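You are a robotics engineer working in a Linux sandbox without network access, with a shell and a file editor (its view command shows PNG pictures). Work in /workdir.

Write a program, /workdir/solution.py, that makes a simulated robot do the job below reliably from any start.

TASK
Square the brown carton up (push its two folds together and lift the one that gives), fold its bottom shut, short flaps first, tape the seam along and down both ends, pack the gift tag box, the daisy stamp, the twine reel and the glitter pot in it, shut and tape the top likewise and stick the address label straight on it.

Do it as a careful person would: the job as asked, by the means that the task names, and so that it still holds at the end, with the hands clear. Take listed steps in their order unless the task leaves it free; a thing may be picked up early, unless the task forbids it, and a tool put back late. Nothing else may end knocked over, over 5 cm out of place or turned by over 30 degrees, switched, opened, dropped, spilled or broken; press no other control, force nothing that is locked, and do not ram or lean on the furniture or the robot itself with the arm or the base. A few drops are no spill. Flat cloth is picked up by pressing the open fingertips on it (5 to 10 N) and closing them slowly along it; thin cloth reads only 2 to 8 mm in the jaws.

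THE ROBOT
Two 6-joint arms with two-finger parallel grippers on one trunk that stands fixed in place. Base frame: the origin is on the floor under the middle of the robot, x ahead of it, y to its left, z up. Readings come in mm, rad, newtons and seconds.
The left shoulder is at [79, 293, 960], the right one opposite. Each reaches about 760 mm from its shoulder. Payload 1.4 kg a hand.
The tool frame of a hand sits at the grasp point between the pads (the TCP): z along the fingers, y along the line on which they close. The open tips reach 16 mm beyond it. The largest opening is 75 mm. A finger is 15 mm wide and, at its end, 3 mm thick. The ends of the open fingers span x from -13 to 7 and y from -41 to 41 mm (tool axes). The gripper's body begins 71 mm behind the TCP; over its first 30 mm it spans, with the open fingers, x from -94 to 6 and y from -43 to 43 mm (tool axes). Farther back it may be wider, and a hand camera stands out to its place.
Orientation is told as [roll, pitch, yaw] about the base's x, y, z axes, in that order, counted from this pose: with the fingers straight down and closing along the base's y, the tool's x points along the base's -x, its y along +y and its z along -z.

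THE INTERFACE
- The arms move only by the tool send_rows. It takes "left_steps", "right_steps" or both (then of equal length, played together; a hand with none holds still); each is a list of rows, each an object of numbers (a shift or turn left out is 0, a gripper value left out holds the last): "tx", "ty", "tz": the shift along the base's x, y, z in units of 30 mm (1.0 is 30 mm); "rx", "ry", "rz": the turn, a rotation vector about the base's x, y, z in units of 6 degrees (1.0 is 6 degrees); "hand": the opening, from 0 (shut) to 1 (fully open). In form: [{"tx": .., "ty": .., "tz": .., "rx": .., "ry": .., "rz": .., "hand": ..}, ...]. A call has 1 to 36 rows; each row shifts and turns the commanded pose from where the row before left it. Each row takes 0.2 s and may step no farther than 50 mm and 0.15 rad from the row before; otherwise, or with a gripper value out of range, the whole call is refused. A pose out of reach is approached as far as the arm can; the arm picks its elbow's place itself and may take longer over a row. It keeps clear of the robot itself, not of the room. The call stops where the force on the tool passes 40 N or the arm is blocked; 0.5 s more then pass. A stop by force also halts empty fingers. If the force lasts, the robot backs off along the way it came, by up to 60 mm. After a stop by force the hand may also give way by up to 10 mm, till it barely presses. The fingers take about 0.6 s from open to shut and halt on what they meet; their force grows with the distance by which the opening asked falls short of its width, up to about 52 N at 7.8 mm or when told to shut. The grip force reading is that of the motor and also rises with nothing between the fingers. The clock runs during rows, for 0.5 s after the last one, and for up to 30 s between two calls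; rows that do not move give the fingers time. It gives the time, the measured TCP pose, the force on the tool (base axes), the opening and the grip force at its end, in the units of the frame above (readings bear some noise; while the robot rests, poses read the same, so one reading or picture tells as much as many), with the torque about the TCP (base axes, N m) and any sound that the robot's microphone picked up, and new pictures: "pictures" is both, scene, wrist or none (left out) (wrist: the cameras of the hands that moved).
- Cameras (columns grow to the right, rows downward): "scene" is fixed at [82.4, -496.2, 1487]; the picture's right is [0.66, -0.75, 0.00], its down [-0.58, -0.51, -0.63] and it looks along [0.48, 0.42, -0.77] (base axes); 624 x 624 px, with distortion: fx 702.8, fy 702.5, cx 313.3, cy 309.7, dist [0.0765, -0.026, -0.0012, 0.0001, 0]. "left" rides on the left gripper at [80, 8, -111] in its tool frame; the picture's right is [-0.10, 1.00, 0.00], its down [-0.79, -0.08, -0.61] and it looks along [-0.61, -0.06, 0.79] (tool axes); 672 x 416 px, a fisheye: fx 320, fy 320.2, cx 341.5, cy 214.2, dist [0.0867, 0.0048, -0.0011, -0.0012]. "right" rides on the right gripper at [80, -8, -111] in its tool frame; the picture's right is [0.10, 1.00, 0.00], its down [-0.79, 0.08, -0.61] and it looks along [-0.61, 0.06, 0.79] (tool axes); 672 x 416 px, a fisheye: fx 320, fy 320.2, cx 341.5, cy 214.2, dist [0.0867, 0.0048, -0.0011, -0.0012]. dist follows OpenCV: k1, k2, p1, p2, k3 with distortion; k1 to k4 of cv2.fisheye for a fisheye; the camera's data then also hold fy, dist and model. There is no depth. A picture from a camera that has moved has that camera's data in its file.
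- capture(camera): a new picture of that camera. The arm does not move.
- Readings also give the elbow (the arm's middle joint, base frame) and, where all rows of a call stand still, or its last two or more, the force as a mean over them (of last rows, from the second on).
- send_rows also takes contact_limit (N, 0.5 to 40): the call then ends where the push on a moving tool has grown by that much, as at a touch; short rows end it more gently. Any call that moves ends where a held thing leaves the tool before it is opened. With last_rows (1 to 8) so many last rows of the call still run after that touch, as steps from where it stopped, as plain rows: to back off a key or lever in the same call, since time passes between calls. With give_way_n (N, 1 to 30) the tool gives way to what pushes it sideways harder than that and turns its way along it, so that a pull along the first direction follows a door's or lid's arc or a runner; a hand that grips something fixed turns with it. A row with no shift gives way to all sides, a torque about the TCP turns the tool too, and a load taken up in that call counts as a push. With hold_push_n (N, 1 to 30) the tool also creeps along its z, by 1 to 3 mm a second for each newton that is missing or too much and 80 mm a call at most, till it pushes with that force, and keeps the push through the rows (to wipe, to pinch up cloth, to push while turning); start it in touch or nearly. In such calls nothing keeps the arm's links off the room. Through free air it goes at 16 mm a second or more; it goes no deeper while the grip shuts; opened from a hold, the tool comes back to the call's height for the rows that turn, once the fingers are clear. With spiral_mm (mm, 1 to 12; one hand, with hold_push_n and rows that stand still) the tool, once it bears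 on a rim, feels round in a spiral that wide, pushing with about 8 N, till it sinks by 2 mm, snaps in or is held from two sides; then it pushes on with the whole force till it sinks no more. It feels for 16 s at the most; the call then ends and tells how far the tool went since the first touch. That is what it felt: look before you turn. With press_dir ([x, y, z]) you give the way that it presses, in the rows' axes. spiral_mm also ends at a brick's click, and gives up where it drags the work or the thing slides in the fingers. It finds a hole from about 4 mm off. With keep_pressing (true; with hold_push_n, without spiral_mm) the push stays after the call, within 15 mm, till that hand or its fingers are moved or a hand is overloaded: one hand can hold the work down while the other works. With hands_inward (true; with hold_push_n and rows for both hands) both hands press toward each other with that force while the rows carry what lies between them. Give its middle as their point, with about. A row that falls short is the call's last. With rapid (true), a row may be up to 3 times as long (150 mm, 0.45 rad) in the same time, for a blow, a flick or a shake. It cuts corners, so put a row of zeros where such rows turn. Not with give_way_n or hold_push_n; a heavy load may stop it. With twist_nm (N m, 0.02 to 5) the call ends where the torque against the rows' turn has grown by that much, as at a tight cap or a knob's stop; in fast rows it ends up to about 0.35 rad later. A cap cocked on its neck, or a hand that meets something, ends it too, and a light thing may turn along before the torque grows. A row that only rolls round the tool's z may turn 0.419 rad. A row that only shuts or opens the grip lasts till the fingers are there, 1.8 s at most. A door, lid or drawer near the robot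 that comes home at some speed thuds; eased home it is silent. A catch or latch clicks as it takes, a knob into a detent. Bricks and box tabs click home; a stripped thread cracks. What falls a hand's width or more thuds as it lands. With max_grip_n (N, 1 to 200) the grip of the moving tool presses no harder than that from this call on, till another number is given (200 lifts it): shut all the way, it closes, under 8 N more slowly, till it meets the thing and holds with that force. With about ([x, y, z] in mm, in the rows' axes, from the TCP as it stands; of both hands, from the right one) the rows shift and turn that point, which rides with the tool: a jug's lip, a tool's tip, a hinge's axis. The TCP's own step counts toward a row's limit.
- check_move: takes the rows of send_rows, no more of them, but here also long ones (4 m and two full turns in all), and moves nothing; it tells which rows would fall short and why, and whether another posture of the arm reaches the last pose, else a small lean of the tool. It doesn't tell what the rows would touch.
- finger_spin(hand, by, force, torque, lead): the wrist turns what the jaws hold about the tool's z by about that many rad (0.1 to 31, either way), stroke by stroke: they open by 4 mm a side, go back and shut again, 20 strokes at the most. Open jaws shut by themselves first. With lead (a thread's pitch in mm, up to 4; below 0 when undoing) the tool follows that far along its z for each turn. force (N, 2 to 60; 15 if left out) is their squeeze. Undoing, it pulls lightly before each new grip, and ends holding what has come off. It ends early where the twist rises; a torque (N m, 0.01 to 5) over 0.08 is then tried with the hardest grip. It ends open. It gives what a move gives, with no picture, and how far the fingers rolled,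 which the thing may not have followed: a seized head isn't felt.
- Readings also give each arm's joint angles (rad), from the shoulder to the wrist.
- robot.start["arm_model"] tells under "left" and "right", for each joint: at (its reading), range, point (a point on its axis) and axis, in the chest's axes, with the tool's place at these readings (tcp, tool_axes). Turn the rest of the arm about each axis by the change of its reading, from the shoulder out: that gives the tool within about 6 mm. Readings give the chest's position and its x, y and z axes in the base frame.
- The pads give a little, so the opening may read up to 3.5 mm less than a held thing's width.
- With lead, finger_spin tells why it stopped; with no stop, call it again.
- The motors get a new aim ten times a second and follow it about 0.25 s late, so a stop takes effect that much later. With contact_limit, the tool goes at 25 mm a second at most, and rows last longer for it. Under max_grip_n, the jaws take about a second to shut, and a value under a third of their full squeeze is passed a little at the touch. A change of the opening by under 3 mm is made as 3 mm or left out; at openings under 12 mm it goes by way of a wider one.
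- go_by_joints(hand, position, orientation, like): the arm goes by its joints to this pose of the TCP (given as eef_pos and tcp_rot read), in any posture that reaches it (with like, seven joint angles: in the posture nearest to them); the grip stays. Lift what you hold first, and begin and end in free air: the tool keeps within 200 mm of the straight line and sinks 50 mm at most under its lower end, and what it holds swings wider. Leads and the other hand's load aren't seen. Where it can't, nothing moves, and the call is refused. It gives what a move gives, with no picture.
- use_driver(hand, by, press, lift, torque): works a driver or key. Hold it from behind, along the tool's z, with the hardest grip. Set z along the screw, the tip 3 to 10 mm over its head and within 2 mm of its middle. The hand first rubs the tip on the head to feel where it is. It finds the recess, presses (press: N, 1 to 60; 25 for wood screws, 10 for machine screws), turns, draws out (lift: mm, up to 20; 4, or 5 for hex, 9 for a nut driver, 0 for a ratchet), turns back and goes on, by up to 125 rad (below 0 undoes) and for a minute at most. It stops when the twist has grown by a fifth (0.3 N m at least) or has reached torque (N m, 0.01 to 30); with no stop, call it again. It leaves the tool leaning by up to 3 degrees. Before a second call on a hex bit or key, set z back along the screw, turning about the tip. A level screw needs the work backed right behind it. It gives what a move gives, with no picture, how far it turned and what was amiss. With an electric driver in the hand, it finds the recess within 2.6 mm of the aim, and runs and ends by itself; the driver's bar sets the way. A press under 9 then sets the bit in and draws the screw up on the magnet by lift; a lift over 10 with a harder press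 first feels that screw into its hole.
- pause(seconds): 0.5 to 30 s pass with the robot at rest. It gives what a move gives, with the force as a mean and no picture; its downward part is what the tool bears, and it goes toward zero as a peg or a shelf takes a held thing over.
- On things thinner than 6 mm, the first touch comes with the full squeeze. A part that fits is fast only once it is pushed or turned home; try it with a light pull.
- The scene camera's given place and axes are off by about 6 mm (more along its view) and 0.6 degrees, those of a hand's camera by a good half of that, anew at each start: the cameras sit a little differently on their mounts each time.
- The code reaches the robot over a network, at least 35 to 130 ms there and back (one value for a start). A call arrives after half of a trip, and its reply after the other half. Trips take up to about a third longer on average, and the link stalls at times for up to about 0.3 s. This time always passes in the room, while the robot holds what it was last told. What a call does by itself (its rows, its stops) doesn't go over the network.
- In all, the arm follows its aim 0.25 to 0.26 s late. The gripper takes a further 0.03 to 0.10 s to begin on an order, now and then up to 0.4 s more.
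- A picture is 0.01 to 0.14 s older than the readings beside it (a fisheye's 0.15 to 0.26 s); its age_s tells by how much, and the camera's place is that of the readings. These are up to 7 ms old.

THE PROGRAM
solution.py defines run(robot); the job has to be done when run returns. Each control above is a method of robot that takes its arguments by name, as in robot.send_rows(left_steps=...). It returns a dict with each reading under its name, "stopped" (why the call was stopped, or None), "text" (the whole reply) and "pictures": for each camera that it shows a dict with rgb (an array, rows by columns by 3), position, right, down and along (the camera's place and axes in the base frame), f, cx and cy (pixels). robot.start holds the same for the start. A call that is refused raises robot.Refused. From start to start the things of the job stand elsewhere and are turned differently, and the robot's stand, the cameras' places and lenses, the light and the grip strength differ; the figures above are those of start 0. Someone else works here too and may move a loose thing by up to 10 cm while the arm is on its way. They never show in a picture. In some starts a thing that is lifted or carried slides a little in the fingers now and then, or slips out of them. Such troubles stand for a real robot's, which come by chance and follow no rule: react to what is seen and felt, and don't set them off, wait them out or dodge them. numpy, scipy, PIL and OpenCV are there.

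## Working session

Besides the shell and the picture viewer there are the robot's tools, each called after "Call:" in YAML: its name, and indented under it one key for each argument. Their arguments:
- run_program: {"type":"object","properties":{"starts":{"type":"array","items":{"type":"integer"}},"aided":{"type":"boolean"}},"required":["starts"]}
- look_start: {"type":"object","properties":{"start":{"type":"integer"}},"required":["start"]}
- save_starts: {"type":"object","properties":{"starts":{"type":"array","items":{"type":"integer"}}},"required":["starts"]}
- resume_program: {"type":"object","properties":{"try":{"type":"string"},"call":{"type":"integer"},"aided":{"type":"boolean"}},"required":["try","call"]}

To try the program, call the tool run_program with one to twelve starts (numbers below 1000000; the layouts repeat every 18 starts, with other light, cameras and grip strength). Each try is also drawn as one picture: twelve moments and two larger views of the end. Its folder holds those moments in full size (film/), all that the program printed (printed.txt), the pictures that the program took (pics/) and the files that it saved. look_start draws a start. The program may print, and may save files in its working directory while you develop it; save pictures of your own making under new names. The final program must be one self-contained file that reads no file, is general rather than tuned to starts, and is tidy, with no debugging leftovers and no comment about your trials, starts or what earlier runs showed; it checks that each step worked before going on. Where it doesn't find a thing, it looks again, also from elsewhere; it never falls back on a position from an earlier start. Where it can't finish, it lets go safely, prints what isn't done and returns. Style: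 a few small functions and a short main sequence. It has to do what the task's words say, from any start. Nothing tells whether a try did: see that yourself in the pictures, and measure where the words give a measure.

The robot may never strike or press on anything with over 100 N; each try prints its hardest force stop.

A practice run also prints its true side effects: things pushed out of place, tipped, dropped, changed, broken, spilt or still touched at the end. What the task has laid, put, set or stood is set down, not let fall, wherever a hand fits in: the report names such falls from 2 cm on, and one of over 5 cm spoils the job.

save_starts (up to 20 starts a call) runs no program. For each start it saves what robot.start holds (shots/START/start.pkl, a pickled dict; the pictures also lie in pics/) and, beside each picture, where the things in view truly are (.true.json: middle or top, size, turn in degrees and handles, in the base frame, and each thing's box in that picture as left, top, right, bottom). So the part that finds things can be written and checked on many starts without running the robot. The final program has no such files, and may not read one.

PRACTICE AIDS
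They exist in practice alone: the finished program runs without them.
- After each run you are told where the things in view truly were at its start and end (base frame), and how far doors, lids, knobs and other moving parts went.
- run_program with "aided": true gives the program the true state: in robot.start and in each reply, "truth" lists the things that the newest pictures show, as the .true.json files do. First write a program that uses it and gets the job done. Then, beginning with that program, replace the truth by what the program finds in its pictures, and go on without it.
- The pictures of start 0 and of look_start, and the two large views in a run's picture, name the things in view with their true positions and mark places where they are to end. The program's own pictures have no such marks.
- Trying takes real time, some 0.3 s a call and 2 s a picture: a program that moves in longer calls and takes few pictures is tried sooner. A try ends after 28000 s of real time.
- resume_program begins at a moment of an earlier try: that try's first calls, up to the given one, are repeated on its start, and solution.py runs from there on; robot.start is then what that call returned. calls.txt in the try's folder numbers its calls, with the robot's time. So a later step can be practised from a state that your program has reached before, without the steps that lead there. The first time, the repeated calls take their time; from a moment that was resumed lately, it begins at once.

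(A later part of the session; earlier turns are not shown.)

```bash
cd /workdir; cat src/a_geom.py src/b_arm.py src/b_room.py
```

```text
import itertools

import cv2
import numpy as np
from scipy import ndimage, stats
from scipy.optimize import least_squares
from scipy.spatial import cKDTree
from scipy.spatial.transform import Rotation

TABLE = 740.0
X, Y, Z = np.eye(3)
DOWN = np.diag([-1.0, 1.0, -1.0])


class Trouble(Exception):
    """A step could not be done."""


# ---------------------------------------------------------------- geometry

def vec(*values):
    return np.array(values, float)


def unit(v):
    return v / np.linalg.norm(v, axis=-1, keepdims=True)


def turn(axis, degrees):
    """The rotation about an axis by one angle, or by each of many."""
    K, a = np.cross(np.eye(3), axis), np.radians(degrees)[..., None, None]
    return np.eye(3) + np.sin(a) * K + (1 - np.cos(a)) * (K @ K)


def rotvec(R):
    return Rotation.from_matrix(R).as_rotvec()


def pose(p=(0, 0, 0), R=np.eye(3)):
    T = np.zeros(np.broadcast_shapes(np.shape(p)[:-1], R.shape[:-2]) + (4, 4))
    T[..., :3, :3], T[..., :3, 3], T[..., 3, 3] = R, p, 1
    return T


def inv(T):
    return np.linalg.inv(T)


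def apply(T, points):
    return np.asarray(points, float) @ T[:3, :3].T + T[:3, 3]


def nudge(six):
    """The small motion given by a shift (mm) and a rotation vector (rad)."""
    return pose(six[:3], Rotation.from_rotvec(six[3:6]).as_matrix())


def flat_pose(x, y, degrees, z=TABLE):
    return pose((x, y, z), turn(Z, degrees))


def heading(T):
    return np.degrees(np.arctan2(T[1, 0], T[0, 0]))


def wrap(degrees, period=360):
    return (degrees + period / 2) % period - period / 2


class View:
    """A picture with the lens and the place of its camera."""

    def __init__(self, picture, T=None):
        self.rgb = picture["rgb"]
        self.focal = vec(picture["f"], picture["fy"])
        self.centre = vec(picture["cx"], picture["cy"])
        self.dist = np.array(picture["dist"], float)
        self.fisheye = picture["model"] == "fisheye"
        axes = np.column_stack([picture[k] for k in ("right", "down", "along")])
        self.told = pose(picture["position"], Rotation.from_matrix(axes).as_matrix())
        self.T = self.told if T is None else T

    def project(self, points, T=None):
        """Pixels of points; those behind the camera land far outside the picture."""
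        p = apply(inv(self.T if T is None else T), points)
        x, y, z = p[..., 0], p[..., 1], p[..., 2]
        k = self.dist
        if self.fisheye:
            r = np.hypot(x, y) + 1e-9
            a = np.arctan2(r, z)
            s = a * (1 + k[0] * a**2 + k[1] * a**4 + k[2] * a**6 + k[3] * a**8) / r
            u, v, seen = x * s, y * s, a < 1.35
        else:
            x, y = x / np.maximum(z, 1), y / np.maximum(z, 1)
            r2 = x * x + y * y
            s = 1 + k[0] * r2 + k[1] * r2**2 + k[4] * r2**3
            u = x * s + 2 * k[2] * x * y + k[3] * (r2 + 2 * x * x)
            v = y * s + k[2] * (r2 + 2 * y * y) + 2 * k[3] * x * y
            seen = r2 < 1.2
        return np.where(seen[..., None], np.stack([u, v], -1) * self.focal + self.centre, -9999.0)

    def rays(self, pixels):
        K = vec(self.focal[0], 0, self.centre[0], 0, self.focal[1], self.centre[1], 0, 0, 1).reshape(3, 3)
        undistort = cv2.fisheye.undistortPoints if self.fisheye else cv2.undistortPoints
        xy = undistort(np.asarray(pixels, float).reshape(-1, 1, 2), K, self.dist).reshape(-1, 2)
        return unit(np.column_stack([xy, np.ones(len(xy))])) @ self.T[:3, :3].T

    def at_height(self, pixels, z):
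        d = self.rays(pixels)
        return self.T[:3, 3] + d * ((z - self.T[2, 3]) / d[:, 2:])

    def sample(self, image, points, T=None):
        px = self.project(points, T).astype(np.float32)
        px = px.reshape(px.shape[0], -1, 2)
        out = cv2.remap(image, px[..., 0], px[..., 1], cv2.INTER_LINEAR)
        return out.reshape(np.shape(points)[:-1] + image.shape[2:])

    def rectify(self, image, plane, xs, ys):
        """The image as it falls on the x-y plane of a frame: rows follow ys, columns xs."""
        gx, gy = np.meshgrid(xs, ys)
        return self.sample(image, apply(plane, np.stack([gx, gy, 0 * gx], -1)))


# ---------------------------------------------------------------- arms

LINKS = vec([0, 0, 0], [20, 0, 0], [0, 0, 264], [245, 0, 60], [74, 0, 0], [0, 0, 0])
AXES = vec(Z, Y, Y, Y, Z, X)
FLANGE = pose((166.3, 0, -44), vec([0, 0, 1], [0, 1, 0], [-1, 0, 0]))
LOW = vec(-2.5, -1.536, -1.536, -1.536, -1.536, -2.06)
HIGH = vec(2.5, 2.06, 1.483, 1.536, 1.536, 2.06)
MASSES = vec(0, 1.3, 0.9, 0.46, 0.35, 0.8)
CENTRES = vec([0, 0, 0], [0, 0, 132], [125, 0, 55], [60, 0, 0], [10, 0, 0], [80, 0, 0])
SAG = np.radians([0.07, 0.07, 0.06, 0.3, 0.45, 0.45])
STIFFNESS = vec(80, 80, 80, 10, 10, 10)
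FRICTION = np.radians([0.22, 0.55, 0.4, 0.4, 0.35, 0.35])
TIP = vec(-3, 0, 16)
# Spread of an arm's unknowns: joint offsets, camera mount, stand, sag.
SPREAD = np.r_[np.radians([0.4, 0.4, 0.4, 2.5, 2.5, 2.5]), [2.5] * 3, [0.005] * 3, 15, 15, 3, 0.001, 0.001, 0.006, SAG * 0.3]


class Arm:
    """One arm: its kinematics, the errors of its readings and the pose that it was last told."""

    def __init__(self, side):
        self.side = side
        self.sign = 1 if side == "right" else -1
        self.base = vec(60, -300 * self.sign, 960)
        self.aim = None
        self.opening = 1.0
        self.errors = np.zeros(len(SPREAD))
        self.goal, self.push, self.point = None, np.zeros(3), TIP
        self.weight, self.weight_at = 0.0, TIP
        self.slack = np.zeros(6)
        self.held = np.zeros((0, 4))

    def read(self, reply):
        def get(name):
            return np.array(reply[f"{self.side}_{name}"], float)

        self.reading = pose(get("eef_pos"), Rotation.from_euler("xyz", get("tcp_rot")).as_matrix() @ DOWN)
        self.force, self.width = get("wrist_force"), float(get("gripper_width"))
        q = get("joint angles")
        self.q = vec(self.sign * q[0], q[1], q[3] - np.pi / 2, q[4], self.sign * (np.pi / 2 - q[5]), self.sign * q[6])
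        if self.aim is None:
            self.aim = self.goal = self.reading
            self.wanted = self.q

    def frames(self, q):
        """The poses of the six links and of the tool."""
        out = [pose(self.base)]
        for k in range(6):
            out.append(out[-1] @ pose(LINKS[k], turn(AXES[k], np.degrees(q[..., k]))))
        return out[1:] + [out[-1] @ FLANGE]

    def joints(self, T):
        """Joint angles for tool poses, and their least distance from a limit (negative: out of reach)."""
        W = T @ inv(FLANGE)
        x, y, z = np.moveaxis(W[..., :3, 3] - self.base, -1, 0)
        yaw = np.arctan2(y, x)
        R = turn(Z, -np.degrees(yaw)) @ W[..., :3, :3]
        swing = np.arcsin(np.clip(R[..., 1, 0], -1, 1))
        pitch = (np.arctan2(-R[..., 2, 0], R[..., 0, 0]) + np.pi / 2) % (2 * np.pi) - np.pi / 2
        roll = np.arctan2(-R[..., 1, 2], R[..., 1, 1])
        r, h = np.hypot(x, y) - 20 - 74 * np.cos(pitch), z + 74 * np.sin(pitch)
        upper, fore, span = 264.0, np.hypot(245, 60), np.hypot(r, h)
        bend = np.arccos(np.clip((span**2 - upper**2 - fore**2) / (2 * upper * fore), -1, 1))
        shoulder = np.arctan2(r, h) - np.arctan2(fore * np.sin(bend), upper + fore * np.cos(bend))
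        elbow = bend - np.arctan2(245, 60)
        q = np.stack([yaw, shoulder, elbow, pitch - shoulder - elbow, swing, roll], -1)
        low, high = LOW + np.maximum(self.errors[:6], 0), HIGH + np.minimum(self.errors[:6], 0)
        return q, np.minimum(np.minimum(q - low, high - q).min(-1), (upper + fore - 2 - span) / 100)

    def weight_torques(self, q):
        frames = np.array(self.frames(q)[:6])
        centres = np.einsum("nij,nj->ni", frames[:, :3, :3], CENTRES) + frames[:, :3, 3]
        outer = np.triu(np.ones((6, 6))) * MASSES
        moments = outer @ centres - outer.sum(1)[:, None] * frames[:, :3, 3]
        return np.einsum("ni,nij,nj->n", np.cross(moments, -0.00981 * Z), frames[:, :3, :3], AXES)

    def true(self, told=None, errors=None):
        """Where the tool really is when it reads the pose told."""
        e = self.errors if errors is None else errors
        q = self.joints(self.reading if told is None else told)[0]
        T = self.frames(q + e[:6] + (SAG + e[18:]) * self.weight_torques(q))[-1]
        return pose(self.base) @ nudge(e[12:18]) @ pose(-self.base) @ T

    def told(self, T):
        """The reading at which the tool really has the pose T."""
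        told = T
        for _ in range(3):
            told = told @ inv(self.true(told)) @ T
        return told

    def torques(self, q):
        """The joint torques (N m) that the push and the thing held ask for."""
        return (self.levers(q, self.point) @ self.push + self.levers(q, self.weight_at) @ Z * self.weight) / 1000

    def command(self, T, push):
        """The pose to tell, so that the soft joints bring the tool to T and it pushes there with this force."""
        q = self.joints(self.told(T))[0]
        self.slack = np.clip(self.slack + 4 * (q - self.wanted), -FRICTION, FRICTION)
        self.goal, self.push, self.wanted = T, push, q
        if push.any():
            self.push = push * min(self.strength(q, unit(push)) / np.linalg.norm(push), 1)
        return self.frames(q + self.slack + self.torques(q) * (1 / STIFFNESS + SAG))[-1]

    def levers(self, q, point):
        """How a point of the tool moves (mm) as each joint turns."""
        frames = np.stack(self.frames(q), -3)
        axes = np.einsum("...nij,nj->...ni", frames[..., :6, :3, :3], AXES)
        return np.cross(axes, (frames[..., 6:, :3, :3] @ point + frames[..., 6:, :3, 3]) - frames[..., :6, :3, 3])

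    def strength(self, q, way):
        """The hardest push (N) for which the hand does not trail its command so far that the arm counts as blocked."""
        turns = self.levers(q, self.point) @ way * (1 / STIFFNESS + SAG) / 1000
        give = np.linalg.norm(np.einsum("...n,...ni->...i", turns, self.levers(q, np.zeros(3))), axis=-1)
        return 68 / np.maximum(give - 2.5, 2.3)

    def accept(self):
        """Takes the place at which the hand has come to rest in free air as the one that was asked for."""
        self.goal, self.push = self.now(), np.zeros(3)
        self.wanted = self.joints(self.told(self.goal))[0]
        self.aim = self.command(self.goal, self.push)

    def now(self):
        """Where the tool really is, with the give of the links under its load."""
        return self.true(self.frames(self.q - SAG * self.torques(self.q))[-1])

    def lag(self):
        """How far the working point is short of its goal, and the further push that would take it there."""
        levers = self.levers(self.q, self.point)
        short = apply(self.goal, self.point) - apply(self.now(), self.point)
        return short, np.linalg.solve(levers.T * (1 / STIFFNESS + SAG) @ levers / 1000 + np.eye(3), short)

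    def camera(self, view, reading, errors=None):
        e = self.errors if errors is None else errors
        return self.true(reading, e) @ inv(reading) @ view.told @ nudge(e[6:12])

    def margin(self, T):
        return self.joints(T)[1]

    def bearing(self, p):
        return np.degrees(np.arctan2(p[1] - self.base[1], p[0] - self.base[0]))


def facing(along, camera_side):
    """The tool's axes with the fingers along one direction and the camera on the given side."""
    z = unit(vec(*along))
    x = unit(camera_side - z * (z @ camera_side))
    return np.column_stack([x, np.cross(z, x), z])


def tip_at(point, R):
    return pose(point - R @ TIP, R)


def touch(points, normals, R):
    """Poses in which the end of the shut fingers lies on surfaces, and how steeply the fingers' sides rise from them."""
    x, y, z = np.moveaxis(np.einsum("...ij,...i->...j", R, normals), -1, 0)
    corner = np.stack([10 * np.tanh(5 * x), 3 * np.tanh(5 * y), 0 * z], -1)
    return tip_at(points + np.einsum("...ij,...j->...i", R, corner), R), -z - 0.75 * np.maximum(x, 0) - 0.2 * np.abs(y)


# ---------------------------------------------------------------- keeping clear

# Balls (x, y, z, radius) that cover the arm: one open finger, the hand, the wrist and the two long links.
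FINGER = vec([-7, 2, 13, 3], [3, 2, 13, 3], [-13, 3, 3, 4], [2, 3, 3, 5], [-21, 5, -9, 6], [1, 5, -9, 6], [-10, 6, -16, 7],
             [-33, 7, -25, 8], [-1, 7, -25, 8], [-18, 8, -32, 9], [-48, 10, -42, 11], [-3, 10, -42, 11], [-26, 12, -52, 13],
             [-80, 13, -62, 14], [-56, 14, -62, 15], [-6, 14, -62, 15])
HAND = vec(*[[x, y, -78, 18] for x in (-79, -44, -9) for y in (-30, 0, 30)], [-84, 0, -102, 16], [-44, 0, -108, 31], [-44, 0, -138, 31],
           [0, 0, -124, 9], [20, 0, -124, 9], [40, 0, -124, 9], [60, 0, -124, 9], [87, 0, -123, 22])
WRIST = vec([0, 0, 0, 42], [45, 0, 10, 42], [55, 0, 65, 45])
FOREARM = vec([0, 0, 0, 50], [60, 0, 55, 40], [120, 0, 60, 38], [180, 0, 60, 38])
UPPER_ARM = vec([0, 0, 70, 45], [0, 0, 135, 45], [0, 0, 200, 45])


def balls(arm, q, opening=None):
    """Centres and radii of the balls that cover an arm and what it holds."""
    parts = {6: np.vstack([FINGER, FINGER * (1, -1, 1, 1), HAND, arm.held]), 3: WRIST, 2: FOREARM, 1: UPPER_ARM}
    frames = arm.frames(q)
    centres = [part[:, :3] @ np.swapaxes(frames[k][..., :3, :3], -1, -2) + frames[k][..., None, :3, 3] for k, part in parts.items()]
    apart = 37.5 * np.asarray(arm.opening if opening is None else opening)[..., None, None] * frames[6][..., None, :3, 1]
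    centres[0][..., :32, :] += apart * np.repeat((1, -1), 16)[:, None]
    return np.concatenate(centres, -2), np.concatenate([part[:, 3] for part in parts.values()])


def block(T, low, high):
    """A box between two corners in a frame."""
    low, high = vec(*low), vec(*high)
    return inv(T @ pose((low + high) / 2)).astype(np.float32), np.abs(high - low).astype(np.float32) / 2


def distances(points, blocks):
    """Signed distance of each point from the nearest block."""
    points, least = points.astype(np.float32), np.float32(1e3)
    for T, half in blocks:
        beyond = np.abs(points @ np.swapaxes(T[..., :3, :3], -1, -2) + T[..., None, :3, 3]) - half
        outside = np.maximum(beyond, 0)
        deepest = np.maximum(np.maximum(beyond[..., 0], beyond[..., 1]), beyond[..., 2])
        least = np.minimum(least, np.sqrt(np.einsum("...i,...i", outside, outside)) + np.minimum(deepest, 0))
    return least


def arm_blocks(arm, T=None, opening=None):
    """Blocks that cover an arm, for the other one to avoid."""
    frames = arm.frames(arm.joints(arm.goal if T is None else T)[0])
    wide = 37.5 * (arm.opening if opening is None else opening)
    return [block(frames[6], (-25, -wide - 8, -12), (8, wide + 8, 16)), block(frames[6], (-55, -wide - 20, -45), (8, wide + 20, -12)),
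            block(frames[6], (-94, -wide - 30, -112), (8, wide + 30, -45)), block(frames[6], (-75, -30, -166), (-13, 30, -112)),
            block(frames[6], (-13, -20, -142), (105, 20, -104)), block(frames[3], (-38, -38, -38), (98, 38, 105)),
            block(frames[2], (-40, -38, 0), (245, 38, 98)), block(frames[1], (-45, -45, 0), (45, 45, 300))]


def room_left(arm, q, blocks, opening=None, touching=False):
    """The least gap between an arm and the blocks. At work, the fingertips may touch and the rest needs ever more room."""
    centres, radii = balls(arm, q, opening)
    if touching:
        radii = radii + np.r_[np.tile(np.clip((4 - FINGER[:, 2]) * 0.1, -8, 6) - 12 * (FINGER[:, 2] > 0), 2), np.full(len(radii) - 32, 6)]
    return (distances(centres, blocks) - radii).min(-1)


def orientations(step=15):
    """Tool axes in all directions that point level or downward, each at all rolls."""
    leans = [turn(Z, spin) @ turn(Y, -lean) @ turn(Z, -spin) for lean in range(0, 106, step * 2 // 3)
             for spin in np.linspace(0, 360, int(360 / step * np.sin(np.radians(lean))) + 1, endpoint=False)]
    return (np.array(leans)[:, None] @ turn(Z, np.arange(0, 360, step)) @ DOWN).reshape(-1, 3, 3)


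ORIENTATIONS = orientations()
DOWNWARD = ORIENTATIONS[ORIENTATIONS[:, 2, 2] < -0.3]
TURNS, NEIGHBOURS = cKDTree(DOWNWARD.reshape(-1, 9)).query(DOWNWARD.reshape(-1, 9), 19)
TURNS = 15 * TURNS**2


def rate(arm, paths, blocks, opening=None, touching=True):
    """Marks for paths (path, step, pose) by their distance from the joints' limits and from things: below 0 is no good."""
    q, margin = arm.joints(paths)
    marks = (margin.min(1) - 0.04) * 60
    marks[np.abs(np.diff(q, axis=1)).max((1, 2), initial=0) > 1.5] = -99
    good = marks > 0
    if good.any():
        gaps = room_left(arm, q[good], blocks, opening, touching).min(1)
        worst = np.minimum(marks[good], gaps)
        marks[good] = np.where(worst < 0, worst, 1 / (1 / (marks[good] + 1e-3) + 1 / (np.abs(gaps) + 1e-3) + 0.05))
    return marks


def route(arm, goal, blocks, want=14):
    """Joint angles on a clear way from where the arm is to the goal: direct, or by one or two places in between."""
    start, end = arm.joints(arm.goal)[0], arm.joints(goal)[0]
    ends = room_left(arm, np.array([start, end]), blocks)
    shares, spread = np.linspace(0, 1, 17)[:, None], 0

    def clear(a, b):
        q = a[..., None, :] + shares * (b - a)[..., None, :]
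        need = np.minimum(*[least - 2 + 40 * np.abs(q - at).max(-1) for least, at in zip(ends, (start, end))])
        return (room_left(arm, q, blocks) > np.minimum(need, want * (1 - spread))).all(-1)

    if clear(start, end):
        return [end]
    rng = np.random.default_rng(0)
    for spread in (0.1, 0.2, 0.3, 0.45, 0.6):
        hands = arm.frames(start + rng.choice((0, 0, 0.2, 0.5, 0.8, 1, 1), (240, 1)) * (end - start))[-1]
        lifts = rng.normal(0, 100 * spread, (240, 3)) + rng.random((240, 1)) * (120 + 300 * spread) * Z
        turns = Rotation.from_rotvec(rng.normal(0, spread, (240, 3))).as_matrix()
        vias, margin = arm.joints(pose(lifts) @ hands @ pose(-60 * rng.random((240, 1)) * Z, turns))
        vias = vias[margin > 0.08]
        vias = vias[room_left(arm, vias, blocks) > want * (1 - spread)]
        firsts, lasts = vias[clear(start, vias)], vias[clear(vias, end)]
        ways = [(a, b) for a in firsts for b in lasts]
        ways.sort(key=lambda way: np.linalg.norm(np.diff([start, *way, end], axis=0) * (2, 2, 2, 1, 1, 0.5), axis=1).sum())
        for a, b in ways[:80]:
            if clear(a, b):
                return [a, b, end]
    raise Trouble(f"the {arm.side} arm found no clear way")
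```

```bash
cd /workdir; cat src/c_rig.py src/d_mat.py
```

```text
# ---------------------------------------------------------------- moving

def between(A, B, share):
    R = Rotation.from_rotvec(share * rotvec(B[:3, :3] @ A[:3, :3].T)).as_matrix() @ A[:3, :3]
    return pose(A[:3, 3] + share * (B[:3, 3] - A[:3, 3]), R)


def gap(A, B):
    """Distance (mm) and angle (degrees) from one pose to another."""
    return np.linalg.norm(B[:3, 3] - A[:3, 3]), np.degrees(np.linalg.norm(rotvec(B[:3, :3] @ A[:3, :3].T)))


def row(A, B, opening):
    step = [*(B[:3, 3] - A[:3, 3]) / 30, *np.degrees(rotvec(B[:3, :3] @ A[:3, :3].T)) / 6, opening]
    return dict(zip(("tx", "ty", "tz", "rx", "ry", "rz", "hand"), map(float, step)))


class Rig:
    """The robot with both arms."""

    def __init__(self, robot):
        self.robot = robot
        self.left, self.right = self.arms = Arm("left"), Arm("right")
        self.mat = self.scene_camera = None
        self.room = {}
        self.take(robot.start)

    def take(self, reply):
        self.reply = reply
        for arm in self.arms:
            arm.read(reply)

    def play(self, tracks, **options):
        """Sends poses, one a row, for one or both arms. Returns why it was stopped, if it was."""
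        rows = {arm: [] for arm in tracks}
        for poses in zip(*tracks.values()):
            n = int(np.max([gap(arm.aim, T) / vec(48, 8.3) for arm, T in zip(tracks, poses)])) + 1
            for arm, T in zip(tracks, poses):
                rows[arm] += [row(between(arm.aim, T, k / n), between(arm.aim, T, (k + 1) / n), arm.opening) for k in range(n)]
                arm.aim = T
        for first in range(0, len(rows[arm]), 36):
            self.take(self.robot.send_rows(**{arm.side + "_steps": rows[arm][first:first + 36] for arm in tracks}, **options))
            if self.reply["stopped"]:
                for arm in self.arms:
                    arm.push = np.zeros(3)
                    arm.accept()
                    arm.aim = arm.reading
                return self.reply["stopped"]
        return None

    def follow(self, paths, speed=30, **options):
        """Moves arms through true poses, each alone or with the force to push with, at speed mm a row."""
        tracks = {arm: [] for arm in paths}
        for goals in zip(*paths.values()):
            goals = [goal if isinstance(goal, tuple) else (goal, np.zeros(3)) for goal in goals]
            far = np.max([(*gap(arm.goal, T), np.linalg.norm(push - arm.push)) for arm, (T, push) in zip(paths, goals)], axis=0)
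            n = int(max(far[0] / speed, far[1] / min(speed / 3, 6.5), far[2] / 3)) + 1
            for arm, (T, push) in zip(paths, goals):
                start, before = arm.goal, arm.push
                tracks[arm] += [arm.command(between(start, T, k / n), before + (push - before) * k / n) for k in range(1, n + 1)]
        for arm in tracks:
            worst = min(tracks[arm], key=arm.margin)
            if arm.margin(worst) < -0.05:
                note("OUT OF REACH", arm.side, arm.margin(worst), worst[:3, 3], arm.joints(worst)[0])
        return self.play(tracks, **options)

    def move(self, goals, speed=30, within=None):
        """Moves hands through free air, and goes on correcting till they are within so many mm."""
        for _ in range(4):
            stopped = self.follow({arm: [T] for arm, T in goals.items()}, speed)
            for arm in goals:
                arm.accept()
            if stopped or not within or all(gap(arm.goal, T)[0] < within for arm, T in goals.items()):
                return stopped

    def work(self, paths, speed=10, within=5, most=7, log=None):
        """Follows paths of (pose, push) against a resistance, mending each push by up to so many newtons as the hand lags."""
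        extras = {arm: np.zeros(3) for arm in paths}
        for goals in zip(*paths.values()):
            for _ in range(3):
                stopped = self.follow({arm: [(T, push + extras[arm])] for arm, (T, push) in zip(paths, goals)}, speed)
                if stopped:
                    raise Trouble(f"a hand was stopped at work: {stopped}")
                lags = {arm: arm.lag() for arm in paths}
                log and log()
                for arm, (_, more) in lags.items():
                    extras[arm] = (extras[arm] + 0.8 * more) / max(np.linalg.norm(extras[arm] + 0.8 * more) / most, 1)
                if all(np.linalg.norm(short) < within for short, _ in lags.values()):
                    break
            log or brief(self, *[x for arm in paths for x in (arm.side[0], lags[arm][0], arm.push)])
        return max(np.linalg.norm(short) for short, _ in lags.values())

    def other(self, arm):
        return self.arms[arm is self.left]

    def fixtures(self, *things):
        """The blocks of the room, with these further ones."""
        return [part for group in self.room.values() for part in group] + list(things)

    def around(self, arm, *things):
        """All that an arm has to keep clear of: the room, the other arm and these blocks."""
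        return self.fixtures(*arm_blocks(self.other(arm)), *things)

    def travel(self, arm, goal, things=(), speed=40, within=None):
        """Takes a hand to a pose by a clear way."""
        q, path = arm.joints(arm.goal)[0], []
        for via in route(arm, goal, self.around(arm, *things)):
            count = int(np.abs(via - q).max() / 0.04) + 1
            poses = arm.frames(q + (via - q) * np.linspace(0, 1, count + 1)[1:, None])[-1]
            for T, following in zip(poses, [*poses[1:], None]):
                far = following is None or gap(path[-1] if path else arm.goal, following) / vec(speed, 6.5)
                if np.max(far) >= 1:
                    path.append(T)
            q = via
        stopped = self.follow({arm: path}, speed)
        arm.accept()
        if stopped:
            raise Trouble(f"the {arm.side} arm was stopped on its way: {stopped}")
        if within and gap(arm.goal, goal)[0] > within:
            self.move({arm: goal}, within=within)

    def grip(self, openings, rows=3, **options):
        for arm, opening in openings.items():
            arm.opening = opening
        return self.play({arm: [arm.aim] * rows for arm in openings}, **options)

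    def park(self, *arms):
        self.move({arm: pose((270, -arm.sign * 300, 1010), turn(Y, -15) @ DOWN) for arm in arms}, speed=45)

    def rest(self, arm, things=()):
        """Takes a hand out of the way: to the clear place that lies farthest to its own side."""
        poses = np.array([pose(arm.base, turn(Z, -arm.sign * out)) @ pose((220, 0, 70), turn(Y, -20) @ DOWN) for out in range(60, -21, -10)])
        gaps = room_left(arm, arm.joints(poses)[0], self.around(arm, *things))
        self.travel(arm, poses[np.argmax(np.minimum(gaps, 40))], things)

    def look(self, arm=None):
        if arm is None:
            return View(self.robot.capture(camera="scene")["pictures"]["scene"], self.scene_camera)
        self.take(self.robot.pause(seconds=0.5))
        view = View(self.robot.capture(camera=arm.side)["pictures"][arm.side])
        view.T = arm.camera(view, arm.reading)
        return view


# ---------------------------------------------------------------- the cutting mat as a measuring target

MAT = vec(200, 230)
GRID = 20.0


def hsv(rgb):
    """Hue in degrees, saturation and value from 0 to 1."""
    return cv2.split(cv2.cvtColor(cv2.GaussianBlur(rgb, (3, 3), 0).astype(np.float32) / 255, cv2.COLOR_RGB2HSV))


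def green(view):
    h, s, v = hsv(view.rgb)
    return ((h > 115) & (h < 178) & (s > 0.17) & (v > 0.08)).astype(np.float32)


def largest(mask):
    count, labels, sizes, _ = cv2.connectedComponentsWithStats(mask.astype(np.uint8))
    return labels == 1 + np.argmax(sizes[1:, cv2.CC_STAT_AREA]) if count > 1 else np.zeros(mask.shape, bool)


def grid_marks(view, mat, reach):
    """Where the mat's lines show: points on them, their normals, and the pixels at which they were found."""
    nx, ny = np.round(MAT / GRID - 1, 1)
    xs, ys = GRID * np.arange(-nx, nx + 0.1), GRID * np.arange(-ny, ny + 0.1)
    points = [(x, y + GRID / 2, 0) for x in xs for y in ys[:-1]]
    normals = [X] * len(points)
    points += [(x + GRID / 2, y, 0) for x in xs[:-1] for y in ys]
    normals += [Y] * (len(points) - len(normals))
    points, normals = np.array(points), np.array(normals)
    across = np.arange(-reach - 3, reach + 3.01, 0.5)
    along = np.cross(Z, normals)[:, None, None] * np.linspace(-6, 6, 9)[:, None]
    patch = apply(mat, points[:, None, None] + normals[:, None, None] * across[:, None, None] + along)
    clear = view.sample(green(view), patch).mean((1, 2)) > 0.97
    light = np.log(view.sample(view.rgb.astype(np.float32).sum(2), patch).mean(2) + 1)
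    light = cv2.GaussianBlur(light, (0, 0), 1.2, sigmaY=0.01)
    ridge = light[:, 6:-6] - (light[:, :-12] + light[:, 12:]) / 2
    top = np.clip(ridge.argmax(1), 1, ridge.shape[1] - 2)
    a, b, c = (ridge[np.arange(len(top)), top + k] for k in (-1, 0, 1))
    offset = across[6:-6][top] + 0.25 * (a - c) / np.minimum(a - 2 * b + c, -1e-6)
    found, beside = (view.project(apply(mat, points + normals * (offset[:, None] + k))) for k in (0, GRID))
    good = clear & (b > 0.02) & (b >= a) & (b >= c) & (np.linalg.norm(found - beside, axis=1) > 7)
    return apply(mat, points[good]), normals[good] @ mat[:3, :3].T, found[good]


def line_errors(view, T, points, normals, pixels):
    """Pixel distances of found marks from the lines on which they belong."""
    at = view.project(points, T)
    tangent = unit(view.project(points + np.cross(Z, normals), T) - at + 1e-9)
    return (pixels - at)[:, 0] * tangent[:, 1] - (pixels - at)[:, 1] * tangent[:, 0]


def lock_on_grid(view, mat, reaches=(7, 4, 3)):
    """Moves the view's camera till the grid fits. Returns the marks that fit."""
    for reach in reaches:
        marks = grid_marks(view, mat, reach)
        if len(marks[0]) < 25:
            return None

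        def errors(six):
            return np.r_[line_errors(view, view.T @ nudge(six), *marks), six[:3] / 40, six[3:] * 10]

        fit = least_squares(errors, np.zeros(6), loss="cauchy", f_scale=reach / 6, x_scale=[1, 1, 1, 0.003, 0.003, 0.003])
        view.T = view.T @ nudge(fit.x)
    good = np.abs(fit.fun[:-6]) < 1.0
    return [part[good] for part in marks] if good.sum() >= 25 and good.mean() > 0.7 else None


def find_mat(view):
    """The mat's pose, with x pointing away from the robot. Corrects the view's camera by the grid."""
    xs, ys = np.arange(0, 1100, 2.0), np.arange(-700, 800, 2.0)
    seen = view.rectify(green(view), pose((0, 0, TABLE)), xs, ys) > 0.5
    seen = cv2.morphologyEx(seen.astype(np.uint8), cv2.MORPH_OPEN, np.ones((3, 3)))
    rows, cols = np.nonzero(seen)
    if len(rows) < 3000:
        return None
    points = np.column_stack([xs[cols], ys[rows]])[::3]
    best = 0, None
    for degrees in np.arange(-70, 70, 0.5):
        R = turn(Z, degrees)[:2, :2]
        score, middle = 0, []
        for values, half in zip((points @ R).T, MAT.astype(int)):
            counts = np.bincount((values + 1500).astype(int), minlength=3000).astype(float)
            rise = np.convolve(counts, np.r_[np.ones(6), -2 * np.ones(6)], "same")
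            fall = np.convolve(counts, np.r_[-2 * np.ones(6), np.ones(6)], "same")
            both = rise[:-2 * half] + fall[2 * half:]
            score += both.max()
            middle.append(both.argmax() + half - 1500)
        if score > best[0]:
            best = score, flat_pose(*R @ middle, degrees)
    mat = best[1]
    if not lock_on_grid(view, mat):
        return None
    slip = view.told @ inv(view.T)
    yaw = flat_pose(0, 0, heading(slip), 0)
    moved = np.mean([apply(slip, p) - apply(yaw, p) for p in (mat[:3, 3], view.T[:3, 3])], axis=0)
    back = pose(moved * (1, 1, 0), yaw[:3, :3])
    view.T = back @ view.T
    return back @ mat


def tan(view):
    h, s, v = hsv(view.rgb)
    return ((h > 15) & (h < 55) & (s > 0.24) & (v > 0.2)).astype(np.float32)


def mat_map(view, mat):
    """The table seen from above, 2 mm a pixel: 1 on the bare mat, -1 off it, 0 where unknown."""
    span = np.arange(-500, 500, 2.0)
    chart = view.rectify(green(view) - tan(view), mat, span, span)
    chart[np.abs(span) > MAT[1]] = -1
    chart[:, np.abs(span) > MAT[0]] = -1
    return chart


def catch_grid(view, mat, doubt):
    """Tries tilts, turns and heights of the camera till the mat's lines fall on one lattice, and shifts that onto the grid."""
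    light = np.log(view.rgb.astype(np.float32).sum(2) + 1)
    ridge = cv2.GaussianBlur(light, (0, 0), 0.8) - cv2.GaussianBlur(light, (0, 0), 2.5)
    T = inv(mat) @ view.T
    rows, cols = np.nonzero((ridge > 0.012) & (cv2.erode(green(view), np.ones((11, 11))) > 0))
    if len(rows) < 300:
        return False
    rays = view.rays(np.column_stack([cols, rows])) @ mat[:3, :3]
    rays = rays[-rays[:, 2] > T[2, 3] / 520]
    rays = rays[::len(rays) // 700 + 1].astype(np.float32)
    tilts, best = np.arange(-doubt, doubt + 0.1), (-1,)
    trials = [(turn(Z, yaw), T[2, 3] + lift) for yaw in tilts[::2] for lift in range(-21, 22, 7)]
    spread = np.float32([R[:2, :2] * height * 2 * np.pi / GRID for R, height in trials])
    for R in (turn(X, a) @ turn(Y, b) for a in tilts for b in tilts):
        d = rays @ R.T.astype(np.float32)
        phase = spread @ (d[:, :2] / -d[:, 2:]).T
        waves = np.cos(phase).sum(2) + 1j * np.sin(phase).sum(2)
        k = np.abs(waves).sum(1).argmax()
        if np.abs(waves[k]).sum() > best[0]:
            best = np.abs(waves[k]).sum(), trials[k][0] @ R, trials[k][1], np.angle(waves[k])
    _, R, height, phase = best
    place = T[:2, 3] + wrap(MAT - phase * GRID / (2 * np.pi) - T[:2, 3], GRID)
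    view.T = mat @ pose((*place, height), R @ T[:3, :3])
    return True


def choose_cell(view, mat, chart):
    """Shifts the camera by whole cells to where the mat's outline fits the chart."""
    kind = (green(view) - tan(view))[2::4, 2::4]
    rows, cols = np.nonzero(kind)
    hits = apply(inv(mat), view.at_height(np.column_stack([cols, rows]) * 4 + 2, TABLE))[:, :2]
    shifts = [GRID * vec(i, j) for i in range(-2, 3) for j in range(-2, 3)]
    scores = [ndimage.map_coordinates(chart, ((hits + shift + 500) / 2).T[::-1], order=0) @ kind[rows, cols] for shift in shifts]
    view.T = pose(mat[:3, :2] @ shifts[np.argmax(scores)]) @ view.T


def lock_hand_view(view, mat, chart):
    """Finds a hand camera's true pose from the mat. Returns the marks that fit, or None."""
    if not catch_grid(view, mat, 8):
        return None
    choose_cell(view, mat, chart)
    marks = lock_on_grid(view, mat, (5, 3, 3))
    return marks if marks and len(marks[0]) > 60 and line_errors(view, view.T, *marks).std() < 0.33 else None
```

```bash
cd /workdir; cat src/f_carton.py
```

```text
# ---------------------------------------------------------------- the carton

HALF = vec(78.5, 108.5, 51)
BOARD, FLAP, TOP = 3.5, 76.0, 53.0
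PANELS = list(itertools.product(("short", "long"), (1, -1)))


class Carton:
    """The opened carton. Its frame sits in the middle: x across the seam, y along it, z to the end that is worked on."""

    def __init__(self, T, shear=0.0, folds=None):
        self.T, self.shear = T, shear
        self.folds = folds or {(kind, side, end): 0.0 for kind, side in PANELS for end in (1, -1)}

    def moved(self, T=None, shear=None):
        return Carton(self.T if T is None else T, self.shear if shear is None else shear, dict(self.folds))

    def wall(self, kind, side):
        """A wall's frame: x along it, y out of its outer face, z to the end that is worked on."""
        slant = turn(Z, self.shear)
        if kind == "short":
            return self.T @ pose(side * (HALF[1] - BOARD / 2) * Y, slant @ turn(Z, 90 - 90 * side))
        return self.T @ pose(slant @ X * side * (HALF[0] - BOARD / 2), turn(Z, -90 * side))

    def flap(self, kind, side, angle=None, end=1):
        """A flap's frame: x along its crease, y out of its outer face, z to its free edge."""
        crease = pose((HALF[2] - 4 * (kind == "short")) * Z, turn(X, self.folds[kind, side, end] if angle is None else angle))
        return self.wall(kind, side) @ pose(R=turn(Y, 90 - 90 * end)) @ crease

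    def blocks(self, but=()):
        parts = []
        for kind, side in PANELS:
            wide = HALF[0 if kind == "short" else 1]
            parts.append(block(self.wall(kind, side), (-wide, -2, -HALF[2]), (wide, 2, HALF[2] - 4)))
            parts += [block(self.flap(kind, side, end=end), (5 - wide, -2, 0), (wide - 5, 2, FLAP))
                      for end in (1, -1) if end < 0 or (kind, side) not in but]
        return parts


def lying(front, shear):
    """The carton on its side, given the place of the wall that lies on the mat."""
    return Carton(front @ pose(BOARD / 2 * Z, turn(Y, -90)) @ pose(turn(Z, shear) @ X * (HALF[0] - BOARD / 2)), shear)


def best(rig, arm, paths, things, opening, cost=0):
    """The mark and the path of the best of many paths for a hand at work."""
    marks = rate(arm, paths, rig.fixtures(*things), opening)
    merits = np.where(marks > 0, 100 + marks - cost, marks)
    k = np.argmax(merits)
    note("choose", arm.side, (marks > 0).sum(), "of", len(marks), "mark", marks[k].round(1), "cost", np.round(100 + marks[k] - merits[k], 1), "along", paths[k, 1, :3, 2] * 100, "cam", paths[k, 1, :3, 0] * 100)
    return merits[k], paths[k]


def cheapest(costs):
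    """The total cost and the chain of neighbouring tool axes, one a step, that costs least."""
    totals, sources = costs[:, 0], []
    for cost in costs.T[1:]:
        ways = totals[NEIGHBOURS] + TURNS
        sources.append(np.take_along_axis(NEIGHBOURS, ways.argmin(1)[:, None], 1)[:, 0])
        totals = ways.min(1) + cost
    chosen = [totals.argmin()]
    for source in reversed(sources):
        chosen.insert(0, source[chosen[0]])
    return totals.min(), chosen


def smoothest(rig, arm, poses, things, opening, costs):
    """The merit and the path that takes at each step one of the poses (axes, step), keeping clear and turning little."""
    steps = np.arange(poses.shape[1])
    blocks = [[(T[k] if T.ndim > 2 else T, half) for T, half in rig.fixtures(*things)] for k in steps]
    marks = np.column_stack([rate(arm, poses[:, k:k + 1], blocks[k], opening) for k in steps])
    costs = costs + np.where(marks > 0, 10 / (np.abs(marks) + 0.5), 100 - marks)
    for _ in range(25):
        total, chosen = cheapest(costs)
        path = poses[chosen, steps]
        cuts = [k for k in steps[1:] if chosen[k] != chosen[k - 1]
                and rate(arm, slide(poses[chosen[k - 1], k], path[k], (0.3, 0.7))[None], blocks[k], opening) < 0.7 * marks[chosen, steps][k - 1:k + 1].min()]
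        if not cuts or total > 100:
            break
        for k in cuts:
            costs[chosen[k - 1:k + 1], (k - 1, k)] += 2
    note("smooth", arm.side, _, round(total, 1), marks[chosen, steps], "along", path[[1, -3], :3, 2].ravel() * 100, "cam", path[-3, :3, 0] * 100)
    return 100 - total - 30 * len(cuts), path


def feasible(arm, merit, path):
    if merit <= 0:
        raise Trouble(f"the {arm.side} hand cannot get at its work")
    return path


def choose(rig, arm, paths, things, opening, cost=0):
    return feasible(arm, *best(rig, arm, paths, things, opening, cost))


def near(wanted, degrees):
    """The tool axes within an angle of the wanted ones, and how far off each is."""
    offs = np.degrees(np.linalg.norm(rotvec(ORIENTATIONS @ wanted.T), axis=1))
    return np.concatenate([[wanted], ORIENTATIONS[offs < degrees]]), np.r_[0, offs[offs < degrees]]


def open_up(rig, front):
    """Pushes the two folds of the flat carton together and raises the one that gives."""
    left, right = rig.arms
    angles = vec(2, 2, 2, 2, 4, 12, 24, 35, 48, 62, 78, 97, 70, 45, 25)
    pushes = vec(0, 0, 4, 12, 24, 25, 22, 12, 6, 3, 2, 2, 0, 0, 0)
    late = np.interp(np.maximum.accumulate(angles), (47, 97), (0, 1))
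    fronts = front @ pose(-60 * late[:, None] * Y)
    folds = (fronts @ pose((0, -105, BOARD), turn(X, -angles)) @ pose(-153.5 * Y))[:, :3, 3]
    tips = folds - np.r_[16, 14, np.full(11, 8), 20, 35][:, None] * front[:3, 1] + np.r_[45, np.interp(angles[1:], (2, 60), (-6, -10))][:, None] * Z
    stops = (fronts @ pose(vec([0, 118, 55], [0, 115, 5], *[[0, 109, 1 + 14 * (share > 0)] for share in late[2:]])))[:, :3, 3]
    leans = np.arange(-20, 61, 5.0)
    axes = front[:3, :3] @ turn(Y, -leans) @ facing((0, -0.17, -1), Y)
    plans = {right: choose(rig, right, tip_at(tips, axes[:, None]), [], 0, np.abs(leans) / 5)}
    axes, offs = near(front[:3, :3] @ facing((0.4, -0.45, -1), -X), 50)
    paths = tip_at(stops, turn(front[:3, 0], -18 * late) @ axes[:, None])
    plans[left] = choose(rig, left, paths, lying(fronts, angles - 90).blocks(), 0, offs / 3)
    rig.grip({left: 0, right: 0})
    for arm in rig.arms:
        rig.travel(arm, plans[arm][0], [block(front, (-127, -255, 0), (127, 105, 8))])
    rig.move({arm: plans[arm][1] for arm in rig.arms}, speed=15, within=1.5)
    forces = {right: pushes[:, None] * (front[:3, :3] @ turn(X, -angles / 3) @ Y),
              left: -(0.9 * pushes[:, None] + 1) * front[:3, 1] - 7 * (late[:, None] == 0) * Z}
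    rig.follow({left: [(plans[left][2], forces[left][2])]}, speed=5)
    for part, speed in ((slice(2, 5), 4), (slice(5, 8), 4), (slice(8, 9), 4), (slice(9, 12), 6), (slice(12, None), 15)):
        stopped = rig.follow({arm: list(zip(plans[arm][part], forces[arm][part])) for arm in rig.arms}, speed)
        state(rig, f"open {stopped and stopped[:50]}")
    rig.move({arm: pose(40 * Z - 25 * arm.sign * front[:3, 1]) @ plans[arm][-1] for arm in rig.arms})


def slide(start, goal, shares):
    return np.array([between(start, goal, share) for share in shares])


def stand_up(rig, carton, goal):
    """Takes the lying carton by its upper flap and rolls it upright over its far lower edge."""
    edge = pose((inv(carton.T) @ carton.flap("long", -1, end=-1) @ pose(FLAP * Z * (carton.folds["long", -1, -1] < 45)))[:3, 3])
    tilts = vec(0, 0, 0, 12, 25, 38, 48, 58, 68, 79, 90, 90)
    start = carton.T @ edge @ pose(R=turn(Y, 90))
    stages = carton.moved(slide(start, goal @ edge, np.minimum(tilts / 75, 1)) @ pose(R=turn(Y, tilts - 90)) @ inv(edge))
    paths, costs = [], []
    for first, last, along, yaw, roll in itertools.product((-15, -25, -35, -45), (-10, 0, 10), (-40, 0, 40), range(-50, 51, 10), (0, 180)):
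        flaps = stages.flap("long", 1, first + (last - first) * tilts / 90)
        flaps[:3] = pose(vec([-45, 0, 8], [-10, 0, -0.5 * abs(first)], [0, 0, 0]) @ start[:3, :3].T) @ flaps[:3]
        flaps[-1] = flaps[-1] @ pose((0, 0, 65))
        paths.append(flaps @ pose((along, 0, 42), turn(Y, yaw) @ turn(X, 180) @ turn(Z, roll)))
        costs.append((abs(first) + abs(last) + abs(along) / 2 + abs(yaw) / 2) / 12)
    options = {arm: best(rig, arm, np.array(paths), stages.blocks(but=[("long", 1)]), np.r_[0.8, 0.8, np.zeros(8), 0.6, 0.6], np.array(costs)) for arm in rig.arms}
    arm = max(options, key=lambda arm: options[arm][0])
    plan = feasible(arm, *options[arm])
    rig.rest(rig.other(arm), carton.blocks())
    rig.grip({arm: 0.8})
    rig.travel(arm, plan[0], carton.blocks(), within=2)
    rig.follow({arm: plan[1:3]}, speed=10)
    rig.grip({arm: 0}, rows=5)
    snap(rig, "pinched")
    rig.follow({arm: [*plan[3:7], *[(T, -1.5 * Z) for T in plan[7:-1]], plan[-2]]}, speed=12)
    rig.grip({arm: 0.6})
    rig.move({arm: plan[-1]}, speed=15)
    carton.T = goal


def lifted(T):
    return pose(40 * Z) @ T @ pose(-20 * Z)


def pinches(rig, arm, stages, kind, side, things=()):
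    """A way to take an upright flap from above and to keep hold of it through the carton's stages, and to let go."""
    paths, costs = [], []
    middle = 0 if kind == "short" else side * arm.sign * 55
    for bend, height, along, yaw, roll in itertools.product((0, -7, -14), (52, 62), (-30, -15, 0, 15, 30), range(-50, 51, 10), (0, 180)):
        grips = stages.flap(kind, side, bend * np.clip(stages.shear / 40, 0, 1)) @ pose((middle + along, 0, height), turn(Y, yaw) @ turn(X, 180) @ turn(Z, roll))
        grips[[0, -1]] = lifted(grips[[0, -1]])
        paths.append(grips)
        costs.append((abs(along) + abs(yaw) / 2 - 2 * bend + height) / 12)
    return choose(rig, arm, np.array(paths), [*stages.blocks(but=[(kind, side)]), *things], np.r_[0.5, 0.5, np.zeros(len(grips) - 4), 0.5, 0.5], np.array(costs))


def pinch(rig, carton, plans, opening=0.5):
    """Takes hold of flaps as the first two poses of each hand's plan tell."""
    rig.grip({arm: opening for arm in plans})
    for arm, plan in plans.items():
        rig.travel(arm, plan[0], carton.blocks(), within=2)
    rig.follow({arm: plan[1:2] for arm, plan in plans.items()}, speed=12)
    rig.grip({arm: 0 for arm in plans}, rows=5)


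def let_go(rig, arm, opening=0.5):
    rig.follow({arm: [arm.goal]})
    rig.grip({arm: opening})
    rig.move({arm: lifted(arm.goal)}, speed=15, within=4)


def square(rig, carton, spot, over=57):
    """Takes both short flaps, bends the carton past square so that it stays square, and sets it on the spot."""
    shears = np.r_[[carton.shear] * 2, np.linspace(carton.shear, over, 7), over / 2, 0, 0, 0]
    places = slide(carton.T @ pose(R=turn(Z, carton.shear / 2)), spot, np.r_[0, 0, 0, 0.4, 0.8, np.ones(8)]) @ pose(R=turn(Z, -shears / 2))
    places[:, 2, 3] += np.r_[0, 0, np.full(9, 10), -3, -3]
    stages = carton.moved(places, shears)
    plans = {arm: pinches(rig, arm, stages, "short", -arm.sign) for arm in rig.arms}
    pinch(rig, carton, plans)
    rig.follow({arm: plan[2:9] for arm, plan in plans.items()}, speed=12)
    snap(rig, "over")
    rig.follow({arm: plan[9:-1] for arm, plan in plans.items()}, speed=12)
    carton.T, carton.shear = spot, 0.0


def hold_flap(rig, arm, carton, kind, side, spot=None):
    """Pinches an upright flap, to hold the carton by. Returns the way on which the hand can draw it to a spot."""
    stages = carton.moved(slide(carton.T, carton.T if spot is None else spot, (0, 0, 0.25, 0.5, 0.75, 1, 1)))
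    plan = pinches(rig, arm, stages, kind, side)
    pinch(rig, carton, {arm: plan})
    return plan[2:-1]


def sweep(rig, arm, carton, kind, side, angles, things, radius=58):
    """The best way for shut fingers to come to a flap, to sweep it through these angles and to draw back."""
    frames, options = carton.flap(kind, side, angles), []
    stages = carton.moved()
    stages.folds[kind, side, 1] = angles + (2 if kind == "short" else 6)
    for along in (0, -20, 20) if kind == "short" else (0,):
        points = (frames @ pose(vec([along, 20, radius + 15], *[[along, 2, radius]] * (len(angles) - 2), [along, 22, radius])))[:, :3, 3]
        poses, slopes = touch(points, frames[:, :3, 1], DOWNWARD[:, None])
        rises = -DOWNWARD[..., 2] @ frames[:, :3, 2].T
        poses[..., :3, 3] += (np.maximum(-slopes, 0) * (FLAP - radius) / np.maximum(rises, 0.3))[..., None] * frames[:, :3, 1]
        costs = abs(along) / 100 + 12 * np.maximum(np.interp(angles, (40, 80), (0.25, 0.1)) - slopes, 0)
        options.append(smoothest(rig, arm, poses, stages.blocks() + things, 0, costs))
    return feasible(arm, *max(options, key=lambda option: option[0]))


def fold_short(rig, arm, carton, side, press):
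    """Sweeps a short flap down into the carton and lets its crease set, while the other hand holds the carton."""
    angles = np.r_[0, np.linspace(0, 150, 10), 112, 90]
    plan, other = sweep(rig, arm, carton, "short", side, angles, arm_blocks(rig.other(arm))), rig.other(arm)
    rig.grip({arm: 0})
    rig.travel(arm, plan[0], carton.blocks(), within=2)
    pushes = -carton.flap("short", side, angles)[:, :3, 1] * np.interp(angles, (0, 15, 90), (0, 3.5, 4.5))[:, None]
    backing = 2 * carton.wall("short", side)[:3, 1] - pushes * (1, 1, 0) - press * Z
    rig.work({arm: list(zip(plan, pushes))[1:-2], other: [(other.goal, push) for push in backing[1:-2]]})
    rig.take(rig.robot.pause(seconds=5))
    snap(rig, "folded")
    rig.follow({arm: plan[-2:], other: [other.goal] * 2}, speed=12)
    carton.folds["short", side, 1] = 88


def fold_long(rig, carton, side):
    """Pinches a long flap by one of its corners, bends it down and lets its crease set."""
    angles, folded = vec(0, 0, 0, 20, 40, 60, 74, 60, 46, 46, 46), carton.moved()
    folded.folds["long", side, 1] = angles
    paths, costs = [], []
    for end, yaw, roll in itertools.product((1, -1), range(30, 91, 10), (0, 180)):
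        grip = pose((end * 92, 0, 63), turn(Y, end * yaw) @ turn(X, 180) @ turn(Z, roll))
        paths.append(carton.flap("long", side, angles) @ grip @ pose(-np.r_[45, np.zeros(9), 45][:, None] * Z))
        costs.append(abs(yaw - 70) / 20)
    openings = np.r_[0.45, 0.45, np.zeros(7), 0.35, 0.35]
    options = {arm: best(rig, arm, np.array(paths), folded.blocks(but=[("long", side)]), openings, np.array(costs)) for arm in rig.arms}
    arm = max(options, key=lambda arm: options[arm][0])
    plan = feasible(arm, *options[arm])
    rig.rest(rig.other(arm), carton.blocks())
    pinch(rig, carton, {arm: plan}, 0.45)
    grip = inv(carton.flap("long", side, 0)) @ plan[1]
    arm.point = apply(inv(grip), (0, 0, 0))
    for angle in (0, 20, 40, 60, 80):
        rig.follow({arm: [(carton.flap("long", side, angle) @ grip, -6 * Z)]}, speed=12)
        brief(rig, arm.lag()[0])
    rig.take(rig.robot.pause(seconds=6))
    snap(rig, "folded")
    rig.follow({arm: [(plan[-4], -4 * Z), plan[-3]]}, speed=12)
    arm.point = TIP
    rig.grip({arm: 0.35})
    rig.move({arm: plan[-1]}, speed=12, within=6)
    carton.folds["long", side, 1] = 46


def fold_end(rig, carton, spot):
    """Folds the four upper flaps, the short ones first, and leaves the carton on the spot. The right hand holds its short flap."""
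    left, right = rig.arms
    fold_short(rig, left, carton, 1, 12)
    locate(rig, carton)
    way = hold_flap(rig, left, carton, "long", 1, spot)
    let_go(rig, right)
    fold_short(rig, right, carton, -1, 10)
    rig.rest(right, carton.blocks())
    rig.follow({left: way}, speed=12)
    let_go(rig, left)
    carton.T = spot
    locate(rig, carton)


def tip_over(rig, carton, goal):
    """Takes the carton between both hands and lays it on its far side, with the open end toward the robot."""
    tilts = vec(0, 0, 0, 0, 18, 36, 54, 72, 90, 90, 90, 90)
    stages = carton.moved(slide(carton.T, goal, tilts / 90) @ pose(R=turn(Y, tilts)))
    corners = vec(*itertools.product((-HALF[0], HALF[0]), (0,), (-HALF[2] - FLAP, HALF[2] + 2)))
    stages.T[:, 2, 3] = TABLE - (stages.T[:, 2, :3] @ corners.T).min(1) + np.r_[0, 0, 0, np.full(6, 12), -1, -1, -1]
    pushes, plans, things = np.r_[0, 0, np.full(8, 9), 0, 0], {}, []
    for arm in rig.arms:
        out, axes = -arm.sign * Y, vec(*[turn(Y, spin) @ turn(X, arm.sign * lean) @ facing(-Z, side * Y) for spin in range(-100, 1, 10)
                                         for lean in range(0, 91, 10) for side in (1, -1)])
        points = (HALF[1] + np.r_[30, 6, np.zeros(8), 6, 30])[:, None] * out
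        paths, slopes = touch(points, out, axes[:, None])
        paths = (stages.T @ paths)[slopes[:, 0] > 0.1]
        plans[arm] = choose(rig, arm, paths, stages.blocks() + things, 0.7)
    rig.grip({arm: 0.7 for arm in plans})
    for arm, plan in plans.items():
        rig.travel(arm, plan[0], carton.blocks(), within=2)
    rig.move({arm: plan[1] for arm, plan in plans.items()}, speed=12, within=2)
    paths = {arm: list(zip(plan, arm.sign * pushes[:, None] * stages.T[:, :3, 1])) for arm, plan in plans.items()}
    for part in (slice(2, 3), slice(3, 4), slice(4, 7), slice(7, 10), slice(10, None)):
        rig.follow({arm: path[part] for arm, path in paths.items()}, speed=10)
        snap(rig, "tip")
    carton.T = stages.T[-1] @ pose(R=turn(Y, 180))
    carton.folds = {(kind, side * (-1 if kind == "long" else 1), -end): angle for (kind, side, end), angle in carton.folds.items()}
```

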